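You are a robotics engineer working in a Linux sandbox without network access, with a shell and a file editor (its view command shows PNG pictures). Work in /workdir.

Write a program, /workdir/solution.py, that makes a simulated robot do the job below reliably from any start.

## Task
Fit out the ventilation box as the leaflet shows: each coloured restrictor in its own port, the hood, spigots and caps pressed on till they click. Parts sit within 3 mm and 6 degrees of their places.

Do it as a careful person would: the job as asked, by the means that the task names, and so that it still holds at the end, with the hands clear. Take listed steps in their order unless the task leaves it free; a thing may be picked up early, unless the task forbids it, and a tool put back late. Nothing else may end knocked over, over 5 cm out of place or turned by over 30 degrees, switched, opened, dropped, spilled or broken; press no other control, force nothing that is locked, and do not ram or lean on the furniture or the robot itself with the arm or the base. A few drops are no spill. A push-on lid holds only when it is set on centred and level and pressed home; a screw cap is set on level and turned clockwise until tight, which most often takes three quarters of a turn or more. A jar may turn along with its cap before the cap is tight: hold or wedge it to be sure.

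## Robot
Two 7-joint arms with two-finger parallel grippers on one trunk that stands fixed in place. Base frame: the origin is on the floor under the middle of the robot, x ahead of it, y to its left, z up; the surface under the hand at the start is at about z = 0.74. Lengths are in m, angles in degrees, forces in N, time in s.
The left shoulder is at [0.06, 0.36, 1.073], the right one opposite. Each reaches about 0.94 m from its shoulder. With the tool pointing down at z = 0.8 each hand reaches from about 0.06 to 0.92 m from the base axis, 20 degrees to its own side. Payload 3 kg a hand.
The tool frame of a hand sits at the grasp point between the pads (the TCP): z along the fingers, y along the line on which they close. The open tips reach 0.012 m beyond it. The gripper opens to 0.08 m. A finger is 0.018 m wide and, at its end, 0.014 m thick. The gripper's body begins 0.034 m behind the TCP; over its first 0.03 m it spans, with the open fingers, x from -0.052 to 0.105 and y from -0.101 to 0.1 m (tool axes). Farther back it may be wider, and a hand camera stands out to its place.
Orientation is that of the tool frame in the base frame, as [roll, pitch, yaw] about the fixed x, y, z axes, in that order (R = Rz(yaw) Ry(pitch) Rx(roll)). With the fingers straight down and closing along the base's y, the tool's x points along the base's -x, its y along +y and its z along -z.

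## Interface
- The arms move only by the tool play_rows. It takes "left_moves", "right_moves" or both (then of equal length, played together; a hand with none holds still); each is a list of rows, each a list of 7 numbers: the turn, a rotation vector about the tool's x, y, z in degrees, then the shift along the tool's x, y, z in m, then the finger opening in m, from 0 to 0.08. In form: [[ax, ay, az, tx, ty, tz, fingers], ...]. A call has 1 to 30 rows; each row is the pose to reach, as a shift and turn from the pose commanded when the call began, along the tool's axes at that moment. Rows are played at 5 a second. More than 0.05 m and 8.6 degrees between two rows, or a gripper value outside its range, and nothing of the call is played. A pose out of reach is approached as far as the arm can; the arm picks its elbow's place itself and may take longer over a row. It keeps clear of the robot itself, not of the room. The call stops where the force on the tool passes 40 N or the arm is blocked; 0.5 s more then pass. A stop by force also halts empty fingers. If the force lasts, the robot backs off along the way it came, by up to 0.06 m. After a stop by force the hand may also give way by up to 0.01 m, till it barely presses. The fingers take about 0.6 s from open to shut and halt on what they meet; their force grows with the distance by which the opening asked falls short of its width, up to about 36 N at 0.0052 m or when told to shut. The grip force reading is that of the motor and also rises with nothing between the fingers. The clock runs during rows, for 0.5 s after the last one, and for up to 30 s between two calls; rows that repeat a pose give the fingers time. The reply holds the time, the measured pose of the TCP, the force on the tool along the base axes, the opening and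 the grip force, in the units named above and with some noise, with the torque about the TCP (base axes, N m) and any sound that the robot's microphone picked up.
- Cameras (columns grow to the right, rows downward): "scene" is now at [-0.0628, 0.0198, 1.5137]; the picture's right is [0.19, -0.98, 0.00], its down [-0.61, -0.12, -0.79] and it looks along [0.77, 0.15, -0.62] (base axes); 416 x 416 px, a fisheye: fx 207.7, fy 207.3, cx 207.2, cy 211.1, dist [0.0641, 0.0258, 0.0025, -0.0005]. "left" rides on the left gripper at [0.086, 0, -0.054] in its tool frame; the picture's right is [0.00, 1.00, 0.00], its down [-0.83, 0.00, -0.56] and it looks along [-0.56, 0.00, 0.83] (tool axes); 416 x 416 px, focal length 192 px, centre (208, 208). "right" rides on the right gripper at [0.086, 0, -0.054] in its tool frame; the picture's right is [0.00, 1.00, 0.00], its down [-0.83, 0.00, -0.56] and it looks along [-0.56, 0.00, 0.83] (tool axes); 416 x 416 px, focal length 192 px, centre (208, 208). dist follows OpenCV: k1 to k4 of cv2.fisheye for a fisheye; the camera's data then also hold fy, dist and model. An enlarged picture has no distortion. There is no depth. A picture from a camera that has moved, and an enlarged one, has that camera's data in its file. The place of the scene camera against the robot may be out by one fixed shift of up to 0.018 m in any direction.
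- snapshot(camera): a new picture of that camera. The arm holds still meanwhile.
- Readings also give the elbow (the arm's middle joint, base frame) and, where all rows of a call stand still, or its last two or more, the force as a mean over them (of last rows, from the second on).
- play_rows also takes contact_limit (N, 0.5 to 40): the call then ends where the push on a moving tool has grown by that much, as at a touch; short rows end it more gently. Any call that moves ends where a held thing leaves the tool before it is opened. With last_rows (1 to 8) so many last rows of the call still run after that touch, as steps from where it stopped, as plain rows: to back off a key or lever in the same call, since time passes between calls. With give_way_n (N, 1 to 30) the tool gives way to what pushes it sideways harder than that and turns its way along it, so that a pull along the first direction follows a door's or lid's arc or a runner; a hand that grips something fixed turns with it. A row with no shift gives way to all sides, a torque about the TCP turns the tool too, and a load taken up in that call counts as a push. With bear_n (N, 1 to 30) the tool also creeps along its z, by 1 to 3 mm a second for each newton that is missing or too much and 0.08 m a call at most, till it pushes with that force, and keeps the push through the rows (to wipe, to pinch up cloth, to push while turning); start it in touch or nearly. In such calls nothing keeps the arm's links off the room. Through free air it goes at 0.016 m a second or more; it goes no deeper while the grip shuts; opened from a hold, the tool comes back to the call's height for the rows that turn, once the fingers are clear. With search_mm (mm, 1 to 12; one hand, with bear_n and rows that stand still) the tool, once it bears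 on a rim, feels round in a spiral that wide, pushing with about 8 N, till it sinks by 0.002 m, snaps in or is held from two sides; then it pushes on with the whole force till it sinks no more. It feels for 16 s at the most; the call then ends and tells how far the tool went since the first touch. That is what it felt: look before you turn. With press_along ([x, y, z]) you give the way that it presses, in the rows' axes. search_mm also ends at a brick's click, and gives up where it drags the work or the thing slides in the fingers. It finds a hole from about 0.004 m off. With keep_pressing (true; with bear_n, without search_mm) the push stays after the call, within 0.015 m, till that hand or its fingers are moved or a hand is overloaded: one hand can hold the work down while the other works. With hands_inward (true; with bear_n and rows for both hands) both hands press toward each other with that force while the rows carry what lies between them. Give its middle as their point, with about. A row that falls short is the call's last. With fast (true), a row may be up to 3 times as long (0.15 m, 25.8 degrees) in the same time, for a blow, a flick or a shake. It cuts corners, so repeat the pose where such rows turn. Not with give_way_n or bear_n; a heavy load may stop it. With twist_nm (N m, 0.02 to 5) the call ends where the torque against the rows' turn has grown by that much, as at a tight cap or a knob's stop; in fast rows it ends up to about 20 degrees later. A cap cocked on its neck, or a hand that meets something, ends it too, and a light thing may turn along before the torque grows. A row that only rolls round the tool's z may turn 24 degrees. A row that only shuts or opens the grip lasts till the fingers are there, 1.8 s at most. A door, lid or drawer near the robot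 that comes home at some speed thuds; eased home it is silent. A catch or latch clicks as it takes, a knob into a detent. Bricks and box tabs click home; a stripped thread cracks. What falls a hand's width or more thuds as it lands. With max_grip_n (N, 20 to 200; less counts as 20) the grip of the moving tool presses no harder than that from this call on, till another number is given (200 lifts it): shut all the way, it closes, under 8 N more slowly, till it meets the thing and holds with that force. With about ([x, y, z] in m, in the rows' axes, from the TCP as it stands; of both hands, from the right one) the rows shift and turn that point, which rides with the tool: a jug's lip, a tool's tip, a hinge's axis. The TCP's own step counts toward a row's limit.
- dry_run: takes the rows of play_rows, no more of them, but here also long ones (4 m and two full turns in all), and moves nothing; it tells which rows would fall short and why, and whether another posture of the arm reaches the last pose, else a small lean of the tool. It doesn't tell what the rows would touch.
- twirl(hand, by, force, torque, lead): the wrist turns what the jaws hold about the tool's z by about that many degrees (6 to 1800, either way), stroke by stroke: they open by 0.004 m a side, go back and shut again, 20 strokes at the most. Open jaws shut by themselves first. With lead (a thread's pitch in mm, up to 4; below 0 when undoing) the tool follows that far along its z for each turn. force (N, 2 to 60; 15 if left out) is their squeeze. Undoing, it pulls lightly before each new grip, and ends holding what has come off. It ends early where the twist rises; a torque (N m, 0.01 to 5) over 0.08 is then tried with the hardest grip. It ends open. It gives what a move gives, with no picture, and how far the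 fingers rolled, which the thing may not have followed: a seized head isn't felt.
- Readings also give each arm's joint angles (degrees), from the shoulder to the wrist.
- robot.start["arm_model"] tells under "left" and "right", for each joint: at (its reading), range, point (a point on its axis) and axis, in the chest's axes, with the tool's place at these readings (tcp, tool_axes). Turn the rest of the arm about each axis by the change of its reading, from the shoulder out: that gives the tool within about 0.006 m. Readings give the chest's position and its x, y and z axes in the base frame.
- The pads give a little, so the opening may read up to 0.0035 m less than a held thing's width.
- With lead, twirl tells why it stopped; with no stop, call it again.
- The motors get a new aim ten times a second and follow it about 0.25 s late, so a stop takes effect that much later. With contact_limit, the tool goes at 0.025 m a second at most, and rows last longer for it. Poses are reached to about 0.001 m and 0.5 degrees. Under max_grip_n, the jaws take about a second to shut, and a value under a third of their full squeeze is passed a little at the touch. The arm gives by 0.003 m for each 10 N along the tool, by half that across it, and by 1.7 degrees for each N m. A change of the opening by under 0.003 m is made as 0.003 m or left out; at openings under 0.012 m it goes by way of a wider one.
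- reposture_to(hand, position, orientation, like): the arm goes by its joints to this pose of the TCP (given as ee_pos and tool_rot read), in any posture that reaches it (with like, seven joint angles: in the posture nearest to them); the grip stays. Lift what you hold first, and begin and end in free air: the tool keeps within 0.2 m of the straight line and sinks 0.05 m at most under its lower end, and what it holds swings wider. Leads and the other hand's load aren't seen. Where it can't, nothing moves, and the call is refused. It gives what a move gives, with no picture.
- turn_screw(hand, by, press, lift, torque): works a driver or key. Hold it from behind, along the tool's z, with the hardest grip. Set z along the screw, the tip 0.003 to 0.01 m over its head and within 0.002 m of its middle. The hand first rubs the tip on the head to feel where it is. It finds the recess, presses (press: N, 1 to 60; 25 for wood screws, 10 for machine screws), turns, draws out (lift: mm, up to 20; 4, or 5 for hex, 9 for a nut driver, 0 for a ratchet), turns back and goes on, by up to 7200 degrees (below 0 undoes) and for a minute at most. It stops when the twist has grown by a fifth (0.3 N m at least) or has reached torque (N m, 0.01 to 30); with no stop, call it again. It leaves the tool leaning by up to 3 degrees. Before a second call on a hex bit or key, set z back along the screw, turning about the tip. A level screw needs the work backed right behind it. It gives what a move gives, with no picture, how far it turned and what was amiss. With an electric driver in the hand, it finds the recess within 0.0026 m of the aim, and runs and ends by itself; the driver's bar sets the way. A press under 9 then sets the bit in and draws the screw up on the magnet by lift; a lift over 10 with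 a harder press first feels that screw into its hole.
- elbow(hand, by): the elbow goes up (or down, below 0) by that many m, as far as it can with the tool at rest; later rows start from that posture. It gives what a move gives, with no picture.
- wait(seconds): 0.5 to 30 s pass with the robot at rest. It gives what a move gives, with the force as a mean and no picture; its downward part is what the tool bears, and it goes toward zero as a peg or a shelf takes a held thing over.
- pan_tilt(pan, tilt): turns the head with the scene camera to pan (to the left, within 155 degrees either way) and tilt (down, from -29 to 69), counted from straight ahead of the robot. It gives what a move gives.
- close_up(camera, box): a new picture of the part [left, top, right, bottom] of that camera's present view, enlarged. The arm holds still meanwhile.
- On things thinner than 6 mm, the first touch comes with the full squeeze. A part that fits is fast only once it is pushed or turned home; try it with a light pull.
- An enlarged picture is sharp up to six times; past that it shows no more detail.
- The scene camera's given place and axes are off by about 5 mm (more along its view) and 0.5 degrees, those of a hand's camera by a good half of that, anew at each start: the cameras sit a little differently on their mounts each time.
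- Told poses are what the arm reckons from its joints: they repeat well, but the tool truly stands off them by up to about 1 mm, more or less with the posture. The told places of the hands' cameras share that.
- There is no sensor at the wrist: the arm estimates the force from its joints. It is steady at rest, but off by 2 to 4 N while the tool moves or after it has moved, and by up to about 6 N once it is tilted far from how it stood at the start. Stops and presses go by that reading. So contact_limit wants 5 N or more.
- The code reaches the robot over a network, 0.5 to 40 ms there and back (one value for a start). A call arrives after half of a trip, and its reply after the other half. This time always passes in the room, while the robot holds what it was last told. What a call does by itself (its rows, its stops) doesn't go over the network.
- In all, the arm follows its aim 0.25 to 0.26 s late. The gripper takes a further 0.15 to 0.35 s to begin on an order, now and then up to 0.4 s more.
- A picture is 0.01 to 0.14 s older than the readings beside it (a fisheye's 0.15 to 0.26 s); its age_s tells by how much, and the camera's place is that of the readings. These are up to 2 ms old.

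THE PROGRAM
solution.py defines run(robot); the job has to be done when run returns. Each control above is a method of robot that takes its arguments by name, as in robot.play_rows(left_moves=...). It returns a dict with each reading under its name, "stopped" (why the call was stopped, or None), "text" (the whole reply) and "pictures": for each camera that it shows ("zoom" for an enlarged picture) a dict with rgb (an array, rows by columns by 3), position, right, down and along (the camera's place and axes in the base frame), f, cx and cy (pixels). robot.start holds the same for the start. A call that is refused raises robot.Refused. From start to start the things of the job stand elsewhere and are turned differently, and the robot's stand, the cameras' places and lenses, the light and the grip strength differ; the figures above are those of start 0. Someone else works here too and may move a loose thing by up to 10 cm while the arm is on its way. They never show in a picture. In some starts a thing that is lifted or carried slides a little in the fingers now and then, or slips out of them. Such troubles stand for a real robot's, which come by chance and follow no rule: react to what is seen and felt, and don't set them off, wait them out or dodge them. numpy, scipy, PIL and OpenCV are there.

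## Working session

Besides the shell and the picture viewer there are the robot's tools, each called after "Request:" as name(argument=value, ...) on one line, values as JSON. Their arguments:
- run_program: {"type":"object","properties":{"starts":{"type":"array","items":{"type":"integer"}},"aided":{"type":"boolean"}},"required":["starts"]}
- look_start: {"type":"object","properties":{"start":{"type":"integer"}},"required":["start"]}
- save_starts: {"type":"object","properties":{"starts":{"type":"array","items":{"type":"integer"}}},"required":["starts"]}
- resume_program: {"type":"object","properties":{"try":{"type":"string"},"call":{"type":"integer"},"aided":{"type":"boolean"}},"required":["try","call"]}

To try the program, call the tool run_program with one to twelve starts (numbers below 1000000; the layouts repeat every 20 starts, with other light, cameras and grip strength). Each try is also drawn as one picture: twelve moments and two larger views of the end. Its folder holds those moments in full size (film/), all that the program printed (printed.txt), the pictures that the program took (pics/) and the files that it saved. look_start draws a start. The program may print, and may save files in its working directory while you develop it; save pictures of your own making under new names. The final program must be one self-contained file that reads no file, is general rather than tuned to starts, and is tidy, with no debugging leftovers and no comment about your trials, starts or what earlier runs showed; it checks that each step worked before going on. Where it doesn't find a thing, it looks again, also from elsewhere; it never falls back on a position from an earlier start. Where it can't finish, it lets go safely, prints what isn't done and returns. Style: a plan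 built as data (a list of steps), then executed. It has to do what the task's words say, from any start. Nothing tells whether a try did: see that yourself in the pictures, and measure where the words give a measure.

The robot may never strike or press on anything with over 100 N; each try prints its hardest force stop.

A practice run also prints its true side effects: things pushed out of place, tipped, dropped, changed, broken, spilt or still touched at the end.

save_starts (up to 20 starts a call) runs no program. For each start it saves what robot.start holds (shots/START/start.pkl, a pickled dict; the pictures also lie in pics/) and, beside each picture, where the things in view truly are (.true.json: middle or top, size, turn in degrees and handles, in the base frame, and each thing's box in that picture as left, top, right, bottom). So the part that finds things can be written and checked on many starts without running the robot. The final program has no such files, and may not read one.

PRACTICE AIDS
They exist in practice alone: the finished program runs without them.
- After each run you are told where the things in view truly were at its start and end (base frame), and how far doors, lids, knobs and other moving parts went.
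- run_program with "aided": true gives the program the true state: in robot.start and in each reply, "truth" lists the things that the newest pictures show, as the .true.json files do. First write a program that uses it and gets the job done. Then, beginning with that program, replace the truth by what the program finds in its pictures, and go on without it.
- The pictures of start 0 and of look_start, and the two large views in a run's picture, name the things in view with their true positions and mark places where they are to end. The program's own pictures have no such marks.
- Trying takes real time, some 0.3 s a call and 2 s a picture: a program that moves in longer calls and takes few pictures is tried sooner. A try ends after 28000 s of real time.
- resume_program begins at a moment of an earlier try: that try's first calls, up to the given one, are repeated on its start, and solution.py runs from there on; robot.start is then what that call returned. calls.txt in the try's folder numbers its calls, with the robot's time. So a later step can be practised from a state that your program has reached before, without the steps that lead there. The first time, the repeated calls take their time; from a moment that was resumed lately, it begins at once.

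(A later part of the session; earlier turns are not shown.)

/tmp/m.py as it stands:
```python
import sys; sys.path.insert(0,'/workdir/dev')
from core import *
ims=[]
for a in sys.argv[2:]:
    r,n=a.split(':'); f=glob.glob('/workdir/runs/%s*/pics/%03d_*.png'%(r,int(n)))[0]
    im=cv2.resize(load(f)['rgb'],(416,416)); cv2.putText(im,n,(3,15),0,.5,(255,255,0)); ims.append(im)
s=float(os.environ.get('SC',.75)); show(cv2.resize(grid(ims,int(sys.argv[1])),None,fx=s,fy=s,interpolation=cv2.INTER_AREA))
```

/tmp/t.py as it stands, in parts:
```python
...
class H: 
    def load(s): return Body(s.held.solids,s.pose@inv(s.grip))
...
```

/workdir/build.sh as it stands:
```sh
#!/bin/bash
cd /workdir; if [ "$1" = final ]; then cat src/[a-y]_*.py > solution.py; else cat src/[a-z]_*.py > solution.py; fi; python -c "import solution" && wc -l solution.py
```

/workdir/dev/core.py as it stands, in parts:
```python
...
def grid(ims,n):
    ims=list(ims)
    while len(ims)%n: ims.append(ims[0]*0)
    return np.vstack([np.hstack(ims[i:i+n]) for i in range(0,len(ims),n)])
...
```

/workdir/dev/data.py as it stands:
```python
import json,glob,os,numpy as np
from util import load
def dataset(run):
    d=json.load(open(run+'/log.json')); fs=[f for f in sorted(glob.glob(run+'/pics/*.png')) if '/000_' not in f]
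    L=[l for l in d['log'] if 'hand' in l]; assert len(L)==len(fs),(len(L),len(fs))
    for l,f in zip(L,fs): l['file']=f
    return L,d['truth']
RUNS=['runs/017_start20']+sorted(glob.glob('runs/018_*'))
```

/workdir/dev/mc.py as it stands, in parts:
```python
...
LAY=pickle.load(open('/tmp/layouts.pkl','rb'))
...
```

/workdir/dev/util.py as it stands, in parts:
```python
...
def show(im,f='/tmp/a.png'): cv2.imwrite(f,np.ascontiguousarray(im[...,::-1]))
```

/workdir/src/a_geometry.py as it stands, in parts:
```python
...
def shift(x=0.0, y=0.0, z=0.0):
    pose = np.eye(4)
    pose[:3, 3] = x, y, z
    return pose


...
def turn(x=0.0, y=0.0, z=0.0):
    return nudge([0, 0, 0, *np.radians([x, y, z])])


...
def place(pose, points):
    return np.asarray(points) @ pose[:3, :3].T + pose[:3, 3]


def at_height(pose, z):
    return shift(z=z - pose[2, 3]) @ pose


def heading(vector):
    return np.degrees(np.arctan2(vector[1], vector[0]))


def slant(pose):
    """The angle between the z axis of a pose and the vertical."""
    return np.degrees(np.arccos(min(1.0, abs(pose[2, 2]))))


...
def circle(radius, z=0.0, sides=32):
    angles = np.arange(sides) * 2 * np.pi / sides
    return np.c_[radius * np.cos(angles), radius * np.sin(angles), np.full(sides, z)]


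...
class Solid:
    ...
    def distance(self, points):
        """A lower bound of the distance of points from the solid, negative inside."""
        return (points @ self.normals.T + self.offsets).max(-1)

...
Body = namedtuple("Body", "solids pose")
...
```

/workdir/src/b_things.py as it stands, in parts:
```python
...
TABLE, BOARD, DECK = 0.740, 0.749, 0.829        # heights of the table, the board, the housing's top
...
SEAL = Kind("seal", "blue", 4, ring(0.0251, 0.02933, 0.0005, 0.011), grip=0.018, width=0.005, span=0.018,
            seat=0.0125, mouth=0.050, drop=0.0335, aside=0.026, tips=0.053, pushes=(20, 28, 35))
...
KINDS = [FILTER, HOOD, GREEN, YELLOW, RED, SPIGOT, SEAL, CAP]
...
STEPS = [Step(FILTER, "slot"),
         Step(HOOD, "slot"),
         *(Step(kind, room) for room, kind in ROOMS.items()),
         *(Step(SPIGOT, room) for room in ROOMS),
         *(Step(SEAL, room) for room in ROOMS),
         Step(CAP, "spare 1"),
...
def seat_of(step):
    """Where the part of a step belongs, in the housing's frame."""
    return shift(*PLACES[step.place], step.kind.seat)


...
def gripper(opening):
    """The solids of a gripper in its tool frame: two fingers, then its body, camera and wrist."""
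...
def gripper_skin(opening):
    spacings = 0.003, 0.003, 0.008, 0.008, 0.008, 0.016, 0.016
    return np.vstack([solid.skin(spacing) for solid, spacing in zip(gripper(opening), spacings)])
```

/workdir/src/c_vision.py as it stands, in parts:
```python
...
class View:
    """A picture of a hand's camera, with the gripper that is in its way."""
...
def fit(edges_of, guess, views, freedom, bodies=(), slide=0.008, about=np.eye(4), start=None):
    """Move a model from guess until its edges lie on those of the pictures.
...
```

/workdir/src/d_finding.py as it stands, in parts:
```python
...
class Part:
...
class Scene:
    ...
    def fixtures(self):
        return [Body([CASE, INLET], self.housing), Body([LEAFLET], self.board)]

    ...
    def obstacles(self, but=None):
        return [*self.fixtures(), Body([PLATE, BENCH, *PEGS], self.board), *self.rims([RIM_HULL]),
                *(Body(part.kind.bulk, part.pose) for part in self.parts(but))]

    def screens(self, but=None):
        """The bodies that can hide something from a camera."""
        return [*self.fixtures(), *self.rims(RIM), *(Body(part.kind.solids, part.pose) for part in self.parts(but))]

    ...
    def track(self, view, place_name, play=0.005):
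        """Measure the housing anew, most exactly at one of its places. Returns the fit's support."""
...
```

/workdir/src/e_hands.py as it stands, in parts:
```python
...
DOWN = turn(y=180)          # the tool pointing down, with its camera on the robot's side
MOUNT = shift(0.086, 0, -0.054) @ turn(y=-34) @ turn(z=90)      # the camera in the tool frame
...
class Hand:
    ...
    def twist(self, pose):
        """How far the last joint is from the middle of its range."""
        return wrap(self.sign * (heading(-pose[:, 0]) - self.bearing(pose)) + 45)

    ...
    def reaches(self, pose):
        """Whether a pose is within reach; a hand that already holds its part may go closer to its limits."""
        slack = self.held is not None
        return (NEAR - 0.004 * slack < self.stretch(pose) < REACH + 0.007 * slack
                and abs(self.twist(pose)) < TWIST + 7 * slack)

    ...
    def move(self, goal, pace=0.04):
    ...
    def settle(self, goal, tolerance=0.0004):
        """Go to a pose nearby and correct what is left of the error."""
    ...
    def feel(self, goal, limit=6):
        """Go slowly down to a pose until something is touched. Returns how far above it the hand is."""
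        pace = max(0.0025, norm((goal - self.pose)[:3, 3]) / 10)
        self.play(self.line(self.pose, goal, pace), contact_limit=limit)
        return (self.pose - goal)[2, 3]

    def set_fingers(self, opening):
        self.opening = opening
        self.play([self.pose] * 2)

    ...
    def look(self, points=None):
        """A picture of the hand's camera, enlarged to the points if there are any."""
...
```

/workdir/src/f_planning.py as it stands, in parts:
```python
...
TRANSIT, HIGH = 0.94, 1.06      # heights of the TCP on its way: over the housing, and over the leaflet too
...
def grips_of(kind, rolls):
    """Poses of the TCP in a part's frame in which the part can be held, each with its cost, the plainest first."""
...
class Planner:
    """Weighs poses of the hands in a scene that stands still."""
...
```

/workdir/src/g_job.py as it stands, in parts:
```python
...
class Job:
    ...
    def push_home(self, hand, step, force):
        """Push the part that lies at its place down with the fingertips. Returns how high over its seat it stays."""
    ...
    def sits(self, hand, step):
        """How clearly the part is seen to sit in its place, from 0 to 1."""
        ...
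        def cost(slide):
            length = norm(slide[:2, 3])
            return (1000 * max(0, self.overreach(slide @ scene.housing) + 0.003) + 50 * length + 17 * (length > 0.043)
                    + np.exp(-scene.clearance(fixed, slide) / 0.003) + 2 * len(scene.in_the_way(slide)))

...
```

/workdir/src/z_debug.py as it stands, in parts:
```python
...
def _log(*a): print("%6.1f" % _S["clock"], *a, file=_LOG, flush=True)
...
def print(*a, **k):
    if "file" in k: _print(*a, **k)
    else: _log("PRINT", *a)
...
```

```bash
cd /workdir && cat > /tmp/p.py <<'E'
import sys; sys.path.insert(0,'/workdir/dev')
from mc import *
J=Job(Rb); S=J.scene; S.board=LAY[16]['board']; S.housing=LAY[16]['housing']; S.done=STEPS[:13]
p=Part(SEAL,shift(.762,.171,BOARD)); S.loose=[p]
print(place(inv(S.board),p.pose[:3,3])*1000)
names=[f'{i}.{j}' for i,b in enumerate(S.obstacles(p)) for j,s in enumerate(b.solids)]
R=[]
for h in J.hands:
  for c,g in grips_of(SEAL,(0,-15,15,-28,28)):
    pose=p.pose@g
    if all(h.reaches(at_height(pose,z)) for z in np.linspace(pose[2,3],TRANSIT,4)):
        gaps=S.gaps(place(pose,gripper_skin(.018)),p); R.append((gaps.min()*1000,names[gaps.argmin()],h.side,round(c,1),round(heading(g[:2,3])),round(slant(g)),round(h.twist(pose))))
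for r in sorted(R,reverse=True)[:12]: print(r)
print([r for r in sorted(R,reverse=True) if r[3] in (0,1.2,2.2,3.2)][:4])
E
python /tmp/p.py; R=035_start216; python /tmp/m.py 4 $R:322 $R:334 $R:338 $R:347; sed -n '283,300p' runs/$R/calls.txt | tr '\n' ' '
```

```text
[118.36  35.18   0.  ]
(np.float64(2.6682352709677115), '2.0', 'left', 4.7, 30, 30, 6)
(np.float64(2.6682352709677115), '2.0', 'left', 4.7, 20, 30, -4)
(np.float64(2.6682352709677115), '2.0', 'left', 4.7, 10, 30, -14)
(np.float64(2.347250086726538), '2.0', 'left', 3.7, 30, 20, 2)
(np.float64(2.2953804780509737), '0.0', 'left', 4.7, 40, 30, 16)
(np.float64(1.2124539060045167), '1.0', 'left', 3.7, 40, 20, 12)
(np.float64(0.599071546987795), '2.0', 'left', 5.8, 40, 31, 15)
(np.float64(0.599071546987795), '2.0', 'left', 5.8, 30, 31, 5)
(np.float64(0.5040235360637204), '1.0', 'left', 4.7, 0, 30, -23)
(np.float64(0.14042331415162201), '0.0', 'left', 5.8, 50, 31, 25)
(np.float64(-0.055732997026929076), '1.0', 'left', 2.2, 0, 26, -30)
(np.float64(-1.8478613681305254), '1.0', 'left', 3.7, 20, 20, -7)
[(np.float64(-0.055732997026929076), '1.0', 'left', 2.2, 0, 26, -30), (np.float64(-4.250687293847255), '2.0', 'left', 3.2, 0, 38, -30), (np.float64(-4.250687293847255), '2.0', 'left', 3.2, -10, 38, -40), (np.float64(-4.250687293847255), '2.0', 'left', 3.2, -20, 38, -50)]
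283 374.1 s play_rows 284 375.4 s play_rows 285 378.2 s play_rows 286 381.1 s play_rows 287 382.2 s play_rows 288 382.2 s close_up 289 383.9 s play_rows 290 384.8 s play_rows 291 386.6 s play_rows 292 387.9 s play_rows 293 389.2 s play_rows 294 390.9 s play_rows 295 393.5 s play_rows 296 398.1 s play_rows 297 399.0 s play_rows 298 402.3 s play_rows 299 402.4 s snapshot 300 408.2 s play_rows 
```

View /tmp/a.png

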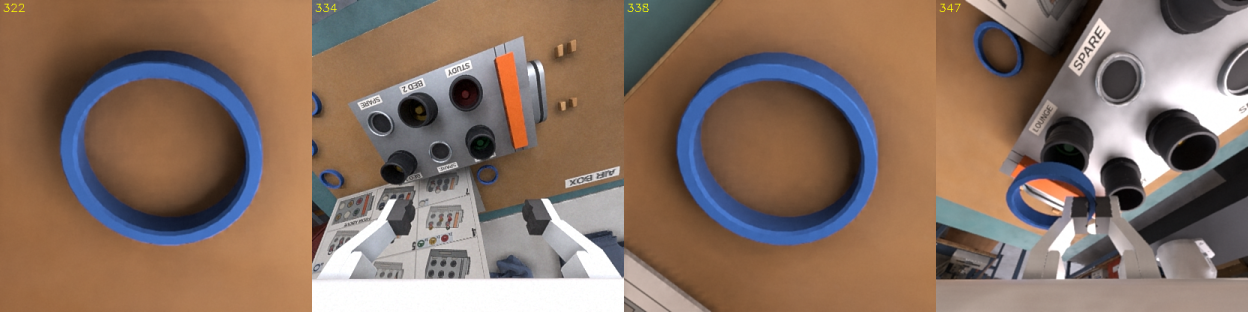

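```bash
cd /workdir && cat > dev/cover.py <<'E'
import sys; sys.path.insert(0,'/workdir/dev')
from mc import *
def grips(kind,leans,rolls):
    angles = range(0, 360, 10) if kind.round else (90,270)
    return sorted([(abs(l)/12+abs(r)/6, turn(z=a)@shift(0,kind.aside,kind.grip+abs(l)/10000+abs(r)*kind.span/120)@turn(x=r)@turn(y=l)@DOWN) for a in angles for l in leans for r in rolls],key=lambda g:g[0])
L0=(0,-14,14,-26,26,-38,38); L1=(-8,8,-20,20,-32,32,-44,44,-52,52)
def one(a):
    lay,ki,done,x,y=a; K=KINDS[ki]; J=Job(Rb); S=J.scene; S.board=LAY[lay]['board']; S.housing=LAY[lay]['housing']; S.done=STEPS[:done]
    P=S.board@shift(x,y); pts=place(P,circle(K.size[0]/2,.004,24))
    if min(s.distance(place(inv(b.pose),pts)).min() for b in S.fixtures() for s in b.solids)<0: return ' '
    pl=Planner(S); reach=False
    for ch,G in (('.',grips(K,L0,K.rolls)),('l',grips(K,L1,K.rolls)),('r',grips(K,L0+L1,(-15,15)))):
        for c,g in G:
            for h in J.hands:
                if h.reaches(P@g):
                    reach=True
                    if pl.cost(h,P@g,K.span)<np.inf: return ch
    return 'X' if reach else '~'
if __name__=='__main__':
    from multiprocessing import Pool
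    xs=np.arange(.2,-.23,-.02); ys=np.arange(.3,-.31,-.02); cols=[]
    with Pool(2) as Pp:
        for lay,ki,done in eval(sys.argv[1]):
            r=Pp.map(one,[(lay,ki,done,x,y) for x in xs for y in ys],8); cols.append(['%-32s'%('%s layout %d'%(KINDS[ki].name,lay))]+[''.join(r[i*len(ys):(i+1)*len(ys)])+'|' for i in range(len(xs))])
    for row in zip(*cols): print(*row)
E
time python dev/cover.py "[(16,6,12),(16,3,4),(16,7,15),(16,5,9)]"
```

```text
seal layout 16                   yellow restrictor layout 16      cap layout 16                    spigot layout 16                
.............l                 | ..............                 | ..............                 | ..............                 |
..............                 | ..............                 | ..............                 | ..............                 |
..............                 | ..............                 | ..............                 | ..............                 |
..............                 | ..............                 | ..............                 | ..............                 |
..............                 | .............X                 | ............rX                 | .............r                 |
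............rr                 | .............X                 | ...........rrX                 | ............rr                 |
............rX                 | .............X                 | ...........rrX                 | .............r                 |
.......                        | ..............                 | .......                        | .......                        |
......                         | .......                  X.....| ......                         | ......                         |
.....                    r.....| ......                   ......| .....                    rr....| .....                    r.....|
.rrr.                    ......| .....                    ......| .....                    r.....| .....                    ......|
.rrr.                    ......| .....                    ......| .....                    ......| .....                    ......|
.....                    ......| .....                    ......| .....                    ......| .....                    ......|
.....                    ......| .....                    ......| .....                    ......| .....                    ......|
.....                    ......| .....                    ......| .....                    ......| .....                    ......|
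.....                    ......| .....                    ......| .....                    ......| .....                    ......|
.rrr.                    ......| ..l..                    ......| .....                    ......| .....                    ......|
.....                    ......| ......                   ......| .....                    ......| .....                    ......|
......                   ......| .......                  ......| ......                   ......| ......                   ......|
.......                 .......| ...............................| .......                 .......| .......                 .......|
...............................| ...............................| ...............................| ...............................|
...............................| ...............................| ...............................| ...............................|
real	2m37.672s
user	5m10.894s
sys	0m0.292s
```

```bash
cd /workdir; ./build.sh
```

```text
1697 solution.py
```

Request:
run_program(starts=[214,216], aided=true)

```text
start 214: the program ran to its end; ended at 578 s after 449 calls; force stops 0; side effects: none; picture: runs/036_start214/film.png
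truly, at the start (base frame, m): air distribution housing middle [0.678, -0.025, 0.793], turned -88.0 degrees; pleated filter middle [0.666, 0.225, 0.785], turned -88.0 degrees; green flow restrictor middle [0.527, 0.026, 0.76], turned -88.0 degrees; yellow flow restrictor middle [0.541, -0.173, 0.76], turned -90.0 degrees; red flow restrictor middle [0.618, 0.371, 0.76], turned -78.0 degrees; yellow flow restrictor middle [0.489, -0.07, 0.76], turned -95.0 degrees; blue duct seal middle [0.632, -0.346, 0.754], turned -88.0 degrees; blue duct seal middle [0.635, -0.431, 0.754], turned -88.0 degrees; blue duct seal middle [0.722, -0.343, 0.754], turned -88.0 degrees; blue duct seal middle [0.749, -0.453, 0.754], turned -111.0 degrees; orange filter hood middle [0.616, 0.272, 0.759], turned -92.0 degrees; black duct spigot middle [0.54, -0.264, 0.774], turned -88.0 degrees; black duct spigot middle [0.542, -0.349, 0.774], turned -88.0 degrees; black duct spigot middle [0.545, -0.434, 0.774], turned -88.0 degrees; black duct spigot middle [0.683, -0.265, 0.774], turned 161.0 degrees; white blanking cap middle [0.502, 0.198, 0.757], turned 179.0 degrees
truly, at the end (base frame, m): air distribution housing middle [0.678, -0.025, 0.793], turned -88.0 degrees; yellow flow restrictor middle [0.636, -0.076, 0.84], turned -88.0 degrees; blue duct seal middle [0.726, -0.159, 0.848], turned -77.0 degrees; blue duct seal middle [0.635, -0.076, 0.848], turned -56.0 degrees; orange filter hood middle [0.675, 0.082, 0.84], turned -88.0 degrees; black duct spigot middle [0.726, -0.158, 0.854], turned -78.0 degrees; black duct spigot middle [0.721, 0.012, 0.854], turned -64.0 degrees; black duct spigot middle [0.636, -0.076, 0.854], turned -50.0 degrees; black duct spigot middle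 [0.633, 0.009, 0.854], turned -155.0 degrees; white blanking cap middle [0.638, -0.161, 0.837], turned 166.0 degrees; white blanking cap middle [0.724, -0.073, 0.837], turned 145.0 degrees
done 16

start 216: the program ran to its end; ended at 589 s after 452 calls; force stops 0; side effects: none; picture: runs/036_start216/film.png
truly, at the start (base frame, m): air distribution housing middle [0.584, 0.15, 0.793], turned -92.0 degrees; pleated filter middle [0.586, 0.4, 0.785], turned -92.0 degrees; green flow restrictor middle [0.413, 0.229, 0.76], turned -7.0 degrees; yellow flow restrictor middle [0.597, -0.082, 0.76], turned -17.0 degrees; red flow restrictor middle [0.438, 0.284, 0.76], turned -92.0 degrees; yellow flow restrictor middle [0.414, 0.117, 0.76], turned -42.0 degrees; blue duct seal middle [0.435, -0.166, 0.754], turned 44.0 degrees; blue duct seal middle [0.518, -0.253, 0.754], turned -92.0 degrees; blue duct seal middle [0.61, -0.17, 0.754], turned -92.0 degrees; blue duct seal middle [0.625, -0.254, 0.754], turned -44.0 degrees; orange filter hood middle [0.63, 0.535, 0.759], turned -158.0 degrees; black duct spigot middle [0.432, -0.081, 0.774], turned -92.0 degrees; black duct spigot middle [0.402, 0.011, 0.774], turned 110.0 degrees; black duct spigot middle [0.428, -0.25, 0.774], turned -92.0 degrees; black duct spigot middle [0.516, -0.076, 0.774], turned -20.0 degrees; white blanking cap middle [0.401, 0.41, 0.757], turned -162.0 degrees
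truly, at the end (base frame, m): air distribution housing middle [0.584, 0.15, 0.793], turned -92.0 degrees; blue duct seal middle [0.542, 0.187, 0.848], turned 68.0 degrees; blue duct seal middle [0.537, 0.101, 0.848], turned -60.0 degrees; blue duct seal middle [0.624, 0.014, 0.848], turned -75.0 degrees; orange filter hood middle [0.587, 0.257, 0.84], turned -92.0 degrees; black duct spigot middle [0.624, 0.014, 0.854], turned -97.0 degrees; black duct spigot middle [0.629, 0.184, 0.854], turned 126.0 degrees; black duct spigot middle [0.539, 0.102, 0.854], turned -59.0 degrees; black duct spigot middle [0.541, 0.187, 0.854], turned 30.0 degrees; white blanking cap middle [0.627, 0.099, 0.837], turned 165.0 degrees; white blanking cap middle [0.536, 0.017, 0.837], turned 35.0 degrees
done 16
```

```bash
cd /workdir && cut -c1-140 runs/036_start214/log.txt | sed -n '/STEP.*seal lounge/,/STEP.*cap spare 1/p' | grep "STEP\|feel\|sits\|pushed\|take" | head -30; grep -A12 "PRINT" runs/036_start216/log.txt | cut -c1-140 | head -16
N=$(grep "STEP.*seal lounge" runs/036_start214/log.txt | head -1 | sed 's/.*#\([0-9]*\).*/\1/'); M=$(awk '/STEP.*seal lounge/{f=1} f&&/sits/{print substr($2,2); exit}' runs/036_start214/log.txt); echo $N $M
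cat > /tmp/g1.py <<'E'
def truth(hand,step,job):
    seat=job.scene.housing@seat_of(step); hand.look(place(seat,SEAL.hull.corners))
    for t in _S["truth"]:
        if "seal" in t["name"] and norm(np.array(t["centre"][:2])-seat[:2,3])<.02: _log("   TRUTH",(np.array(t["centre"])-seat[:3,3]-(0,0,.0055))*1000,np.array(t["size"])*1000,{k:v for k,v in t.items() if k not in("name","centre","size","box")})
def go(job,robot):
    hand=job.busy; step=STEPS[10]; truth(hand,step,job)
    old=hand.play
    def rec(*a,**k):
        old(*a,**k)
        if k: _log("   TEXT",_S["text"][:700].replace("\n"," | "))
    hand.play=rec; rd=hand.read
    def read(r): _S["text"]=r["text"]; rd(r)
    hand.read=read
    for force in (20,28,35):
        job.push_home(hand,step,force); job.sits(hand,step); truth(hand,step,job)
E
python dev/res.py 036_start214 $M /tmp/g1.py
```

```text
 387.0 STEP #292 seal lounge
 387.0  #292 take right cost 1.0 lean 0 [ 721. -344.  749.] 
 397.6   #299 feel from [ 0.4 -0.3] to [-0.6  0.7 -0.4] F [0.5 0.1 0.3]
 408.4   #309 feel from [0.1 0.3] to [-0.1  0.4  1.6] F [-0.8  0.6  1.7]
 411.0   #312 sits 0.95/0.15 [ 0.1  1.1 -0.  -0.  -0.2 -2. ] True vs truth [-0.   0.1 -1.7] 
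 411.0 STEP #312 seal bed 1
 411.0  #312 take right cost 0.9 lean 0 [ 631. -347.  749.] 
 420.8   #319 feel from [-0.5 -0.5] to [-0.3  0.1 -1.1] F [ 0.6 -0.1  1.5]
 430.6   #329 feel from [-0.3  0.1] to [ 0.5  0.5 -0.1] F [-0.2 -0.6  0.8]
 433.3   #332 sits 0.94/0.15 [ 0.4  0.5 -0.   0.1 -0.2 -1.5] True vs truth [-0.4 -0.3 -1.8] 
 433.3 STEP #332 seal bed 2
 433.3  #332 take right cost 0.9 lean 0 [ 633. -432.  749.] 
 442.6   #339 feel from [ 0.6 -0.3] to [ 0.2  0.6 -0.4] F [ 1.1 -1.7 -0.4]
 455.5   #352 feel from [ 0.2 -0.1] to [ 0.1  0.2 -0.1] F [1.2 1.7 0.3]
 458.1   #355 sits 0.93/0.15 [-0.3 -0.2  0.1 -0.  -0.   0.8] True vs truth [-0.3 -0.1 -1.7] 
 458.1 STEP #355 seal study
 458.1  #355 take right cost 1.0 lean 0 [ 748. -454.  749.] 
 467.6   #362 feel from [0.1 0.1] to [-0.6  0.3  0.1] F [1.1 0.8 0. ]
 480.9   #375 feel from [-0.   0.1] to [ 0.3 -0.2  0.2] F [0.2 0.3 1.1]
 483.4   #378 sits 0.90/0.15 [ 0.1 -0.3 -0.1 -0.1 -0.2  1.3] True vs truth [-1.  -0.3 -2. ] 
 483.4 STEP #378 cap spare 1
 542.1 PRINT cap at spare 2: the cap slipped out of the fingers
 542.1 STEP #416 cap spare 2
 543.6   #418 discover ['cap'] missing []
 543.6  #418 take left cost 0.7 lean 0 [442. 509. 749.] 
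 547.2   #421 measure 0.95/0.18 [ 0.1 -0.2  0. ] slant 0 vs truth [-184.4  409.7  -80. ]
 552.0   #424 feel from [-0.2 -0.4] to [0.5 0.5 0.2] F [0.  0.4 1.4]
 553.9   closed 0.0562
 555.2   w 0.0562 twist 43 q [-43  15  18 153 -18  14  12]
 560.4   #429 grip 0.88 [0.9 0.8 0.2 0.  0.1 0.1] w 0.0562 vs truth [-92.1 -81.5  91.3]
 560.4   #429 track 0.86/0.82 [ 0.2  0.2  0.2 -0.  -0.1  0. ] z -0.3
 561.8   #431 grip 0.94 [-0.1 -0.1  0.   0.  -0.   0. ] w 0.0562 vs truth [-91.2 -82.6  26.6]
 561.8   #431 track 0.87/0.28 [ 0.   0.1  0.  -0.  -0.1  0. ] z -0.3
 561.8   #432 grip 0.95 [-0.3  0.1  0.1  0.  -0.   0.1] w 0.0562 vs truth [-90.8 -82.7  26.5]
--
 588.7 PRINT The ventilation box is fitted out.
 588.7 END cpu 63 done 16
292 312
right 10 None
```

Request:
resume_program(try="035_start214", call=299, aided=true)

```text
start 214: the program ran to its end; ended at 437 s after 27 calls; force stops 0; side effects: none; picture: runs/037_start214/film.png
truly, at the start (base frame, m): air distribution housing middle [0.678, -0.025, 0.793], turned -88.0 degrees; pleated filter middle [0.666, 0.225, 0.785], turned -88.0 degrees; green flow restrictor middle [0.527, 0.026, 0.76], turned -88.0 degrees; yellow flow restrictor middle [0.541, -0.173, 0.76], turned -90.0 degrees; red flow restrictor middle [0.618, 0.371, 0.76], turned -78.0 degrees; yellow flow restrictor middle [0.489, -0.07, 0.76], turned -95.0 degrees; blue duct seal middle [0.632, -0.346, 0.754], turned -88.0 degrees; blue duct seal middle [0.635, -0.431, 0.754], turned -88.0 degrees; blue duct seal middle [0.722, -0.343, 0.754], turned -88.0 degrees; blue duct seal middle [0.749, -0.453, 0.754], turned -111.0 degrees; orange filter hood middle [0.616, 0.272, 0.759], turned -92.0 degrees; black duct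 spigot middle [0.54, -0.264, 0.774], turned -88.0 degrees; black duct spigot middle [0.542, -0.349, 0.774], turned -88.0 degrees; black duct spigot middle [0.545, -0.434, 0.774], turned -88.0 degrees; black duct spigot middle [0.683, -0.265, 0.774], turned 161.0 degrees; white blanking cap middle [0.502, 0.198, 0.757], turned 179.0 degrees
truly, at the end (base frame, m): air distribution housing middle [0.678, -0.025, 0.793], turned -88.0 degrees; pleated filter middle [0.674, 0.082, 0.809], turned -88.0 degrees; green flow restrictor middle [0.722, 0.012, 0.84], turned -88.0 degrees; yellow flow restrictor middle [0.636, -0.076, 0.84], turned -88.0 degrees; red flow restrictor middle [0.634, 0.009, 0.84], turned -89.0 degrees; yellow flow restrictor middle [0.727, -0.158, 0.84], turned -88.0 degrees; blue duct seal middle [0.722, 0.011, 0.848], turned -71.0 degrees; blue duct seal middle [0.635, -0.431, 0.754], turned -88.0 degrees; blue duct seal middle [0.722, -0.343, 0.754], turned -88.0 degrees; blue duct seal middle [0.749, -0.453, 0.754], turned -111.0 degrees; orange filter hood middle [0.675, 0.082, 0.84], turned -88.0 degrees; black duct spigot middle [0.721, 0.012, 0.854], turned -72.0 degrees; black duct spigot middle [0.726, -0.158, 0.854], turned -73.0 degrees; black duct spigot middle [0.636, -0.076, 0.854], turned -53.0 degrees; black duct spigot middle [0.633, 0.009, 0.854], turned -155.0 degrees; white blanking cap middle [0.502, 0.198, 0.757], turned 179.0 degrees
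done 10
```

```bash
cd /workdir && cut -c1-520 runs/037_start214/log.txt; cat > /tmp/m2.py <<'E'
import sys; sys.path.insert(0,'/workdir/dev')
from core import *
fs=sorted(glob.glob('/workdir/runs/%s*/pics/*.png'%sys.argv[1]))[-int(sys.argv[2]):]
show(cv2.resize(grid([cv2.resize(load(f)['rgb'],(416,416)) for f in fs],int(sys.argv[3])),None,fx=.7,fy=.7,interpolation=cv2.INTER_AREA))
E
python /tmp/m2.py 037_start214 7 4
```

```text
   0.0    TRUTH [ 1.1 -0.1 15.4] [59. 59. 11.] {'yaw': -71.0, 'tilt': 1, 'foot_top_z': [0.855, 0.868]}
 415.6    TEXT clock: 415.6 | left_ee_pos: [0.4499, 0.6197, 1.1198] | left_tool_rot: [-179.9, -0.1, -179.9] | left_ft_force: [-0.4, 0.7, -0.2] | left_torque: [0.3, -0.11, -0.14] | left_grip_width: 0.0279 | left_grasp_force: 0.1 | left_joint angles: [0.1, -18.2, -30.7, 128.1, -9.9, 68.2, -25.5] | left_elbow: [0.0291, 0.4019, 1.395] | right_ee_pos: [0.7209, 0.0115, 0.865] | right_tool_rot: [179.8, -0.1, -118.6] | right_ft_force: [-2.8, -0.7, 7.9] | right_torque: [-0.13, 0.02, 0.08] | right_grip_width: 0.0528 | right_
 415.6   #7 feel from [-0.2  0.5] to [0.  0.4 3.4] F [-2.8 -0.7  7.9]
 418.6   #9 pushed 1.4 lean 0
 418.6   #10 sits 0.95/0.14 [-0.3  0.5  0.2  0.1 -0.2 -0.3] True vs truth [-0.7  0.4 -1.5] 
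 418.6    TRUTH [ 1.1 -0.1  1.4] [59. 59. 11.] {'yaw': -71.0, 'tilt': 0, 'foot_top_z': [0.842, 0.853]}
 424.9    TEXT clock: 424.9 | left_ee_pos: [0.4499, 0.6198, 1.1197] | left_tool_rot: [-179.9, -0.2, -179.9] | left_ft_force: [-0.2, 2.5, 1.1] | left_torque: [0.08, -0.07, 0.04] | left_grip_width: 0.0279 | left_grasp_force: 0.1 | left_joint angles: [0.1, -18.2, -30.7, 128.1, -9.9, 68.2, -25.5] | left_elbow: [0.0291, 0.4019, 1.395] | right_ee_pos: [0.721, 0.0112, 0.8649] | right_tool_rot: [-179.9, 0.1, -118.6] | right_ft_force: [-1.8, -1.4, 7.1] | right_torque: [0.12, 0.04, 0.05] | right_grip_width: 0.0531 | right_gr
 424.9   #15 feel from [ 0.1 -0. ] to [0.1 0.1 3.3] F [-1.8 -1.4  7.1]
 427.9   #17 pushed 1.3 lean 0
 427.9   #18 sits 0.97/0.14 [-0.2  0.1  0.   0.1 -0.2 -0.4] True vs truth [-1.1  0.4 -1.7] 
 427.9    TRUTH [ 1.1 -0.1  1.4] [59. 59. 11.] {'yaw': -71.0, 'tilt': 0, 'foot_top_z': [0.842, 0.853]}
 434.3    TEXT clock: 434.3 | left_ee_pos: [0.4499, 0.6198, 1.1197] | left_tool_rot: [-179.9, -0.2, -179.9] | left_ft_force: [-0.1, 0.8, 0.0] | left_torque: [0.22, -0.09, 0.01] | left_grip_width: 0.0279 | left_grasp_force: 0.0 | left_joint angles: [0.1, -18.2, -30.7, 128.1, -9.9, 68.2, -25.5] | left_elbow: [0.0291, 0.4019, 1.395] | right_ee_pos: [0.7212, 0.0106, 0.8651] | right_tool_rot: [-179.9, 0.1, -118.6] | right_ft_force: [-0.2, -0.9, 6.6] | right_torque: [0.03, 0.23, 0.08] | right_grip_width: 0.0531 | right_g
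 434.3   #23 feel from [0.1 0.2] to [ 0.3 -0.5  3.5] F [-0.2 -0.9  6.6]
 437.2   #25 pushed 1.5 lean 0
 437.2   #26 sits 0.95/0.14 [-0.3  0.2  0.1  0.1 -0.3 -0.4] True vs truth [-1.   0.5 -1.6] 
 437.2    TRUTH [ 1.1 -0.1  1.4] [59. 59. 11.] {'yaw': -71.0, 'tilt': 0, 'foot_top_z': [0.842, 0.853]}
 437.2 END cpu 1 done 10
```

View /tmp/a.png

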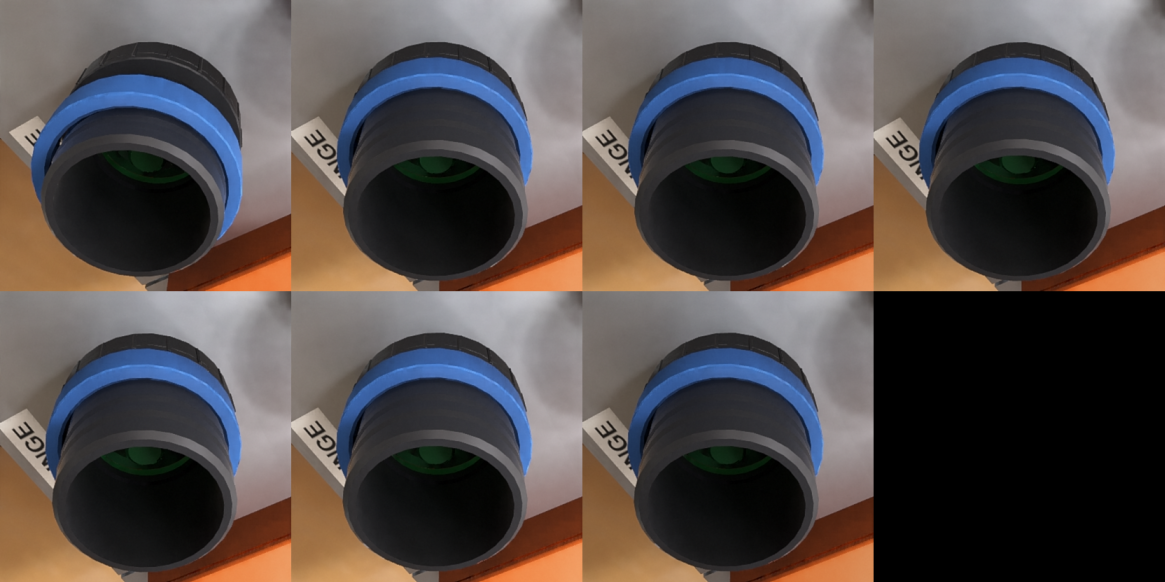

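```bash
cd /workdir && cat > /tmp/t3.py <<'E'
import sys; sys.path.insert(0,'/workdir/dev')
from replay import *
v0,S,r=rec('036_start214',312); cam=v0.camera; H=S.housing; print('housing',H[:3,3]*1000)
step=STEPS[10]; seat=H@seat_of(step); ims=[]
def V(f,w): 
    p=load(f); v=View(p,cam,None); T=v.told@inv(MOUNT); v.hand=Body(gripper(w)[:3],T); return v,T
fs=[glob.glob('runs/035_start214/pics/%03d_*.png'%n)[0] for n in (322,324,334,357,369,372)]+sorted(glob.glob('runs/037_start214/pics/*.png'))[-2:]
for f in fs:
    v,T=V(f,.018 if 'zoom' in f else .005); print(os.path.basename(f),'tool-seat',(T-seat)[:3,3]*1000,'yaw %.0f slant %.1f'%(heading(T[:,0]),slant(T)),end=' ')
    if 'zoom' in f:
        b=max((fit(partial(part_edges,SEAL),seat@shift(z=z),[v],(.001,.001,.003,3,3,2),S.screens(),.003) for z in np.arange(0,.02,.003)),key=lambda f:f.support)
        g=fit(partial(part_edges,SEAL),seat,[v],(0.001, 0.001, 0.0004, 0.7, 0.7, 2),S.screens(),.003)
        print('seal %.2f'%b.support,(b.pose-seat)[:3,3]*1000,'%.1f'%slant(b.pose),'sits %.2f'%g.support,(g.pose-seat)[:3,3]*1000)
    else:
        v.screens=[Body([SEAL.hull],T@inv(shift(0,.026,.018)@DOWN)),Body([SEAL.hull],T@inv(shift(0,-.026,.018)@DOWN))]; S.housing=H; s=S.track(v,'lounge'); print('track %.2f'%s,(S.housing@seat_of(step)-seat)[:3,3]*1000); S.housing=H
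E
python /tmp/t3.py; grep -h "track" runs/03[016]*/log.txt | awk '{print $NF}' | sort -n | awk '{a[NR]=$1} END{print "z est", a[1],a[int(NR*.01)],a[int(NR*.05)],a[int(NR*.5)],a[int(NR*.95)],a[int(NR*.99)],a[NR]}'
```

```text
housing [677.77 -24.97 828.56]
322_right.png tool-seat [-24.37  13.63  99.77] yaw -119 slant 0.2 track 0.86 [-0.81  0.55  0.01]
324_right.png tool-seat [-23.59  12.75  73.35] yaw -118 slant 0.7 track 0.92 [-0.73  0.44 -0.17]
334_zoom.png tool-seat [-22.97  12.41  85.75] yaw -118 slant 0.8 seal 0.93 [-0.42  0.17 14.48] 1.1 sits 0.12 [-0.3   0.42  0.02]
357_zoom.png tool-seat [-0.27  0.73 79.83] yaw -119 slant 0.1 seal 0.99 [-1.42  1.23  7.66] 11.1 sits 0.19 [-0.28  0.23  0.13]
369_right.png tool-seat [-27.23   9.61  99.3 ] yaw -108 slant 0.2 track 0.83 [-0.47  1.08  0.74]
372_right.png tool-seat [-24.85   8.93  74.88] yaw -109 slant 0.6 track 0.89 [-0.3   0.37  0.02]
363_zoom.png tool-seat [-1.    1.04 81.09] yaw -119 slant 0.2 seal 0.95 [0.16 0.14 0.22] 1.1 sits 0.95 [0.18 0.29 0.07]
364_zoom.png tool-seat [-1.    1.04 81.09] yaw -119 slant 0.2 seal 0.94 [0.13 0.14 0.22] 1.0 sits 0.96 [0.18 0.34 0.03]
z est -1.7 -1.2 -0.6 -0.1 0.2 0.4 0.8
```

```bash
cd /workdir && cat >> /tmp/t3.py <<'E'
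v,T=V(fs[3],.018); b=max((fit(partial(part_edges,SEAL),seat@shift(z=z),[v],(.001,.001,.003,3,3,2),S.screens(),.003) for z in np.arange(0,.02,.003)),key=lambda f:f.support)
print('high side',heading(-b.pose[:3,2]),'closing axis',heading(T[:,1]))
E
python /tmp/t3.py | tail -1
cat > /tmp/g1.py <<'E'
def truth(hand,step,job):
    seat=job.scene.housing@seat_of(step); hand.look(place(seat,SEAL.hull.corners))
    for t in _S["truth"]:
        if "seal" in t["name"] and norm(np.array(t["centre"][:2])-seat[:2,3])<.02: _print("   TRUTH",(np.array(t["centre"])-seat[:3,3]-(0,0,.0055))*1000,t["tilt"])
def push(job,hand,step,tips,off,yaw,force=20):
    pose=job.scene.housing@seat_of(step)@shift(z=SEAL.size[2]); pose=shift(*pose[:3,3])@turn(z=yaw)@DOWN@shift(0,off,-0.012); clear=shift(z=.0415)
    hand.set_fingers(tips); job.go(hand,clear@pose); hand.settle(clear@pose,.0006)
    high=hand.feel(shift(z=-.002)@pose,force)-.002; f=hand.force; hand.move(shift(z=.02)@clear@pose,.015); hand.set_fingers(.018)
    _print(tips,off,yaw,"high %.1f"%(high*1000),f,end=" "); truth(hand,step,job)
def go(job,robot):
    hand=job.busy; step=STEPS[10]
    for a in TRIES: push(job,hand,step,*a)
E
cp /tmp/g1.py /tmp/g0.py; echo "TRIES=[(.053,.002,61),(.053,.002,61,28),(.0505,.002,61),(.0505,0,-29)]" >> /tmp/g1.py; python dev/res.py 036_start214 312 /tmp/g1.py
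```

```text
high side 154.17627639846364 closing axis 151.36531272653912
right 10 None
```

Request:
resume_program(try="035_start214", call=299, aided=true)

```text
start 214: the program ran to its end; ended at 450 s after 34 calls; force stops 0; side effects: none; picture: runs/038_start214/film.png
truly, at the start (base frame, m): air distribution housing middle [0.678, -0.025, 0.793], turned -88.0 degrees; pleated filter middle [0.666, 0.225, 0.785], turned -88.0 degrees; green flow restrictor middle [0.527, 0.026, 0.76], turned -88.0 degrees; yellow flow restrictor middle [0.541, -0.173, 0.76], turned -90.0 degrees; red flow restrictor middle [0.618, 0.371, 0.76], turned -78.0 degrees; yellow flow restrictor middle [0.489, -0.07, 0.76], turned -95.0 degrees; blue duct seal middle [0.632, -0.346, 0.754], turned -88.0 degrees; blue duct seal middle [0.635, -0.431, 0.754], turned -88.0 degrees; blue duct seal middle [0.722, -0.343, 0.754], turned -88.0 degrees; blue duct seal middle [0.749, -0.453, 0.754], turned -111.0 degrees; orange filter hood middle [0.616, 0.272, 0.759], turned -92.0 degrees; black duct spigot middle [0.54, -0.264, 0.774], turned -88.0 degrees; black duct spigot middle [0.542, -0.349, 0.774], turned -88.0 degrees; black duct spigot middle [0.545, -0.434, 0.774], turned -88.0 degrees; black duct spigot middle [0.683, -0.265, 0.774], turned 161.0 degrees; white blanking cap middle [0.502, 0.198, 0.757], turned 179.0 degrees
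truly, at the end (base frame, m): air distribution housing middle [0.678, -0.025, 0.793], turned -88.0 degrees; green flow restrictor middle [0.721, 0.012, 0.84], turned -88.0 degrees; red flow restrictor middle [0.634, 0.009, 0.84], turned -89.0 degrees; blue duct seal middle [0.722, 0.012, 0.848], turned -72.0 degrees; blue duct seal middle [0.635, -0.431, 0.754], turned -88.0 degrees; blue duct seal middle [0.722, -0.343, 0.754], turned -88.0 degrees; blue duct seal middle [0.749, -0.453, 0.754], turned -111.0 degrees; orange filter hood middle [0.675, 0.082, 0.84], turned -88.0 degrees; black duct spigot middle [0.721, 0.012, 0.854], turned -72.0 degrees; black duct spigot middle [0.726, -0.158, 0.854], turned -73.0 degrees; black duct spigot middle [0.636, -0.076, 0.854], turned -53.0 degrees; black duct spigot middle [0.633, 0.009, 0.854], turned -155.0 degrees; white blanking cap middle [0.502, 0.198, 0.757], turned 179.0 degrees; white blanking cap middle [0.734, 0.372, 0.757], turned 175.0 degrees; brown kitting board middle [0.734, -0.038, 0.752], turned -88.0 degrees; leaflet middle [0.898, -0.243, 0.882], turned -88.0 degrees
0.053 0.002 61 high 5.7 [-1.6 -0.3 11.5]    TRUTH [ 0.1  0.9 11.4] 12
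0.053 0.002 61 high 4.9 [-5.4 -1.4 12.4]    TRUTH [ 0.1  0.9 10.4] 12
0.0505 0.002 61 high 5.2 [-3.2  2.  14.3]    TRUTH [1.1 0.9 9.4] 11
0.0505 0 -29 high 1.4 [-2.2 -0.4  6.1]    TRUTH [1.1 0.9 1.4] 0
done 10
```

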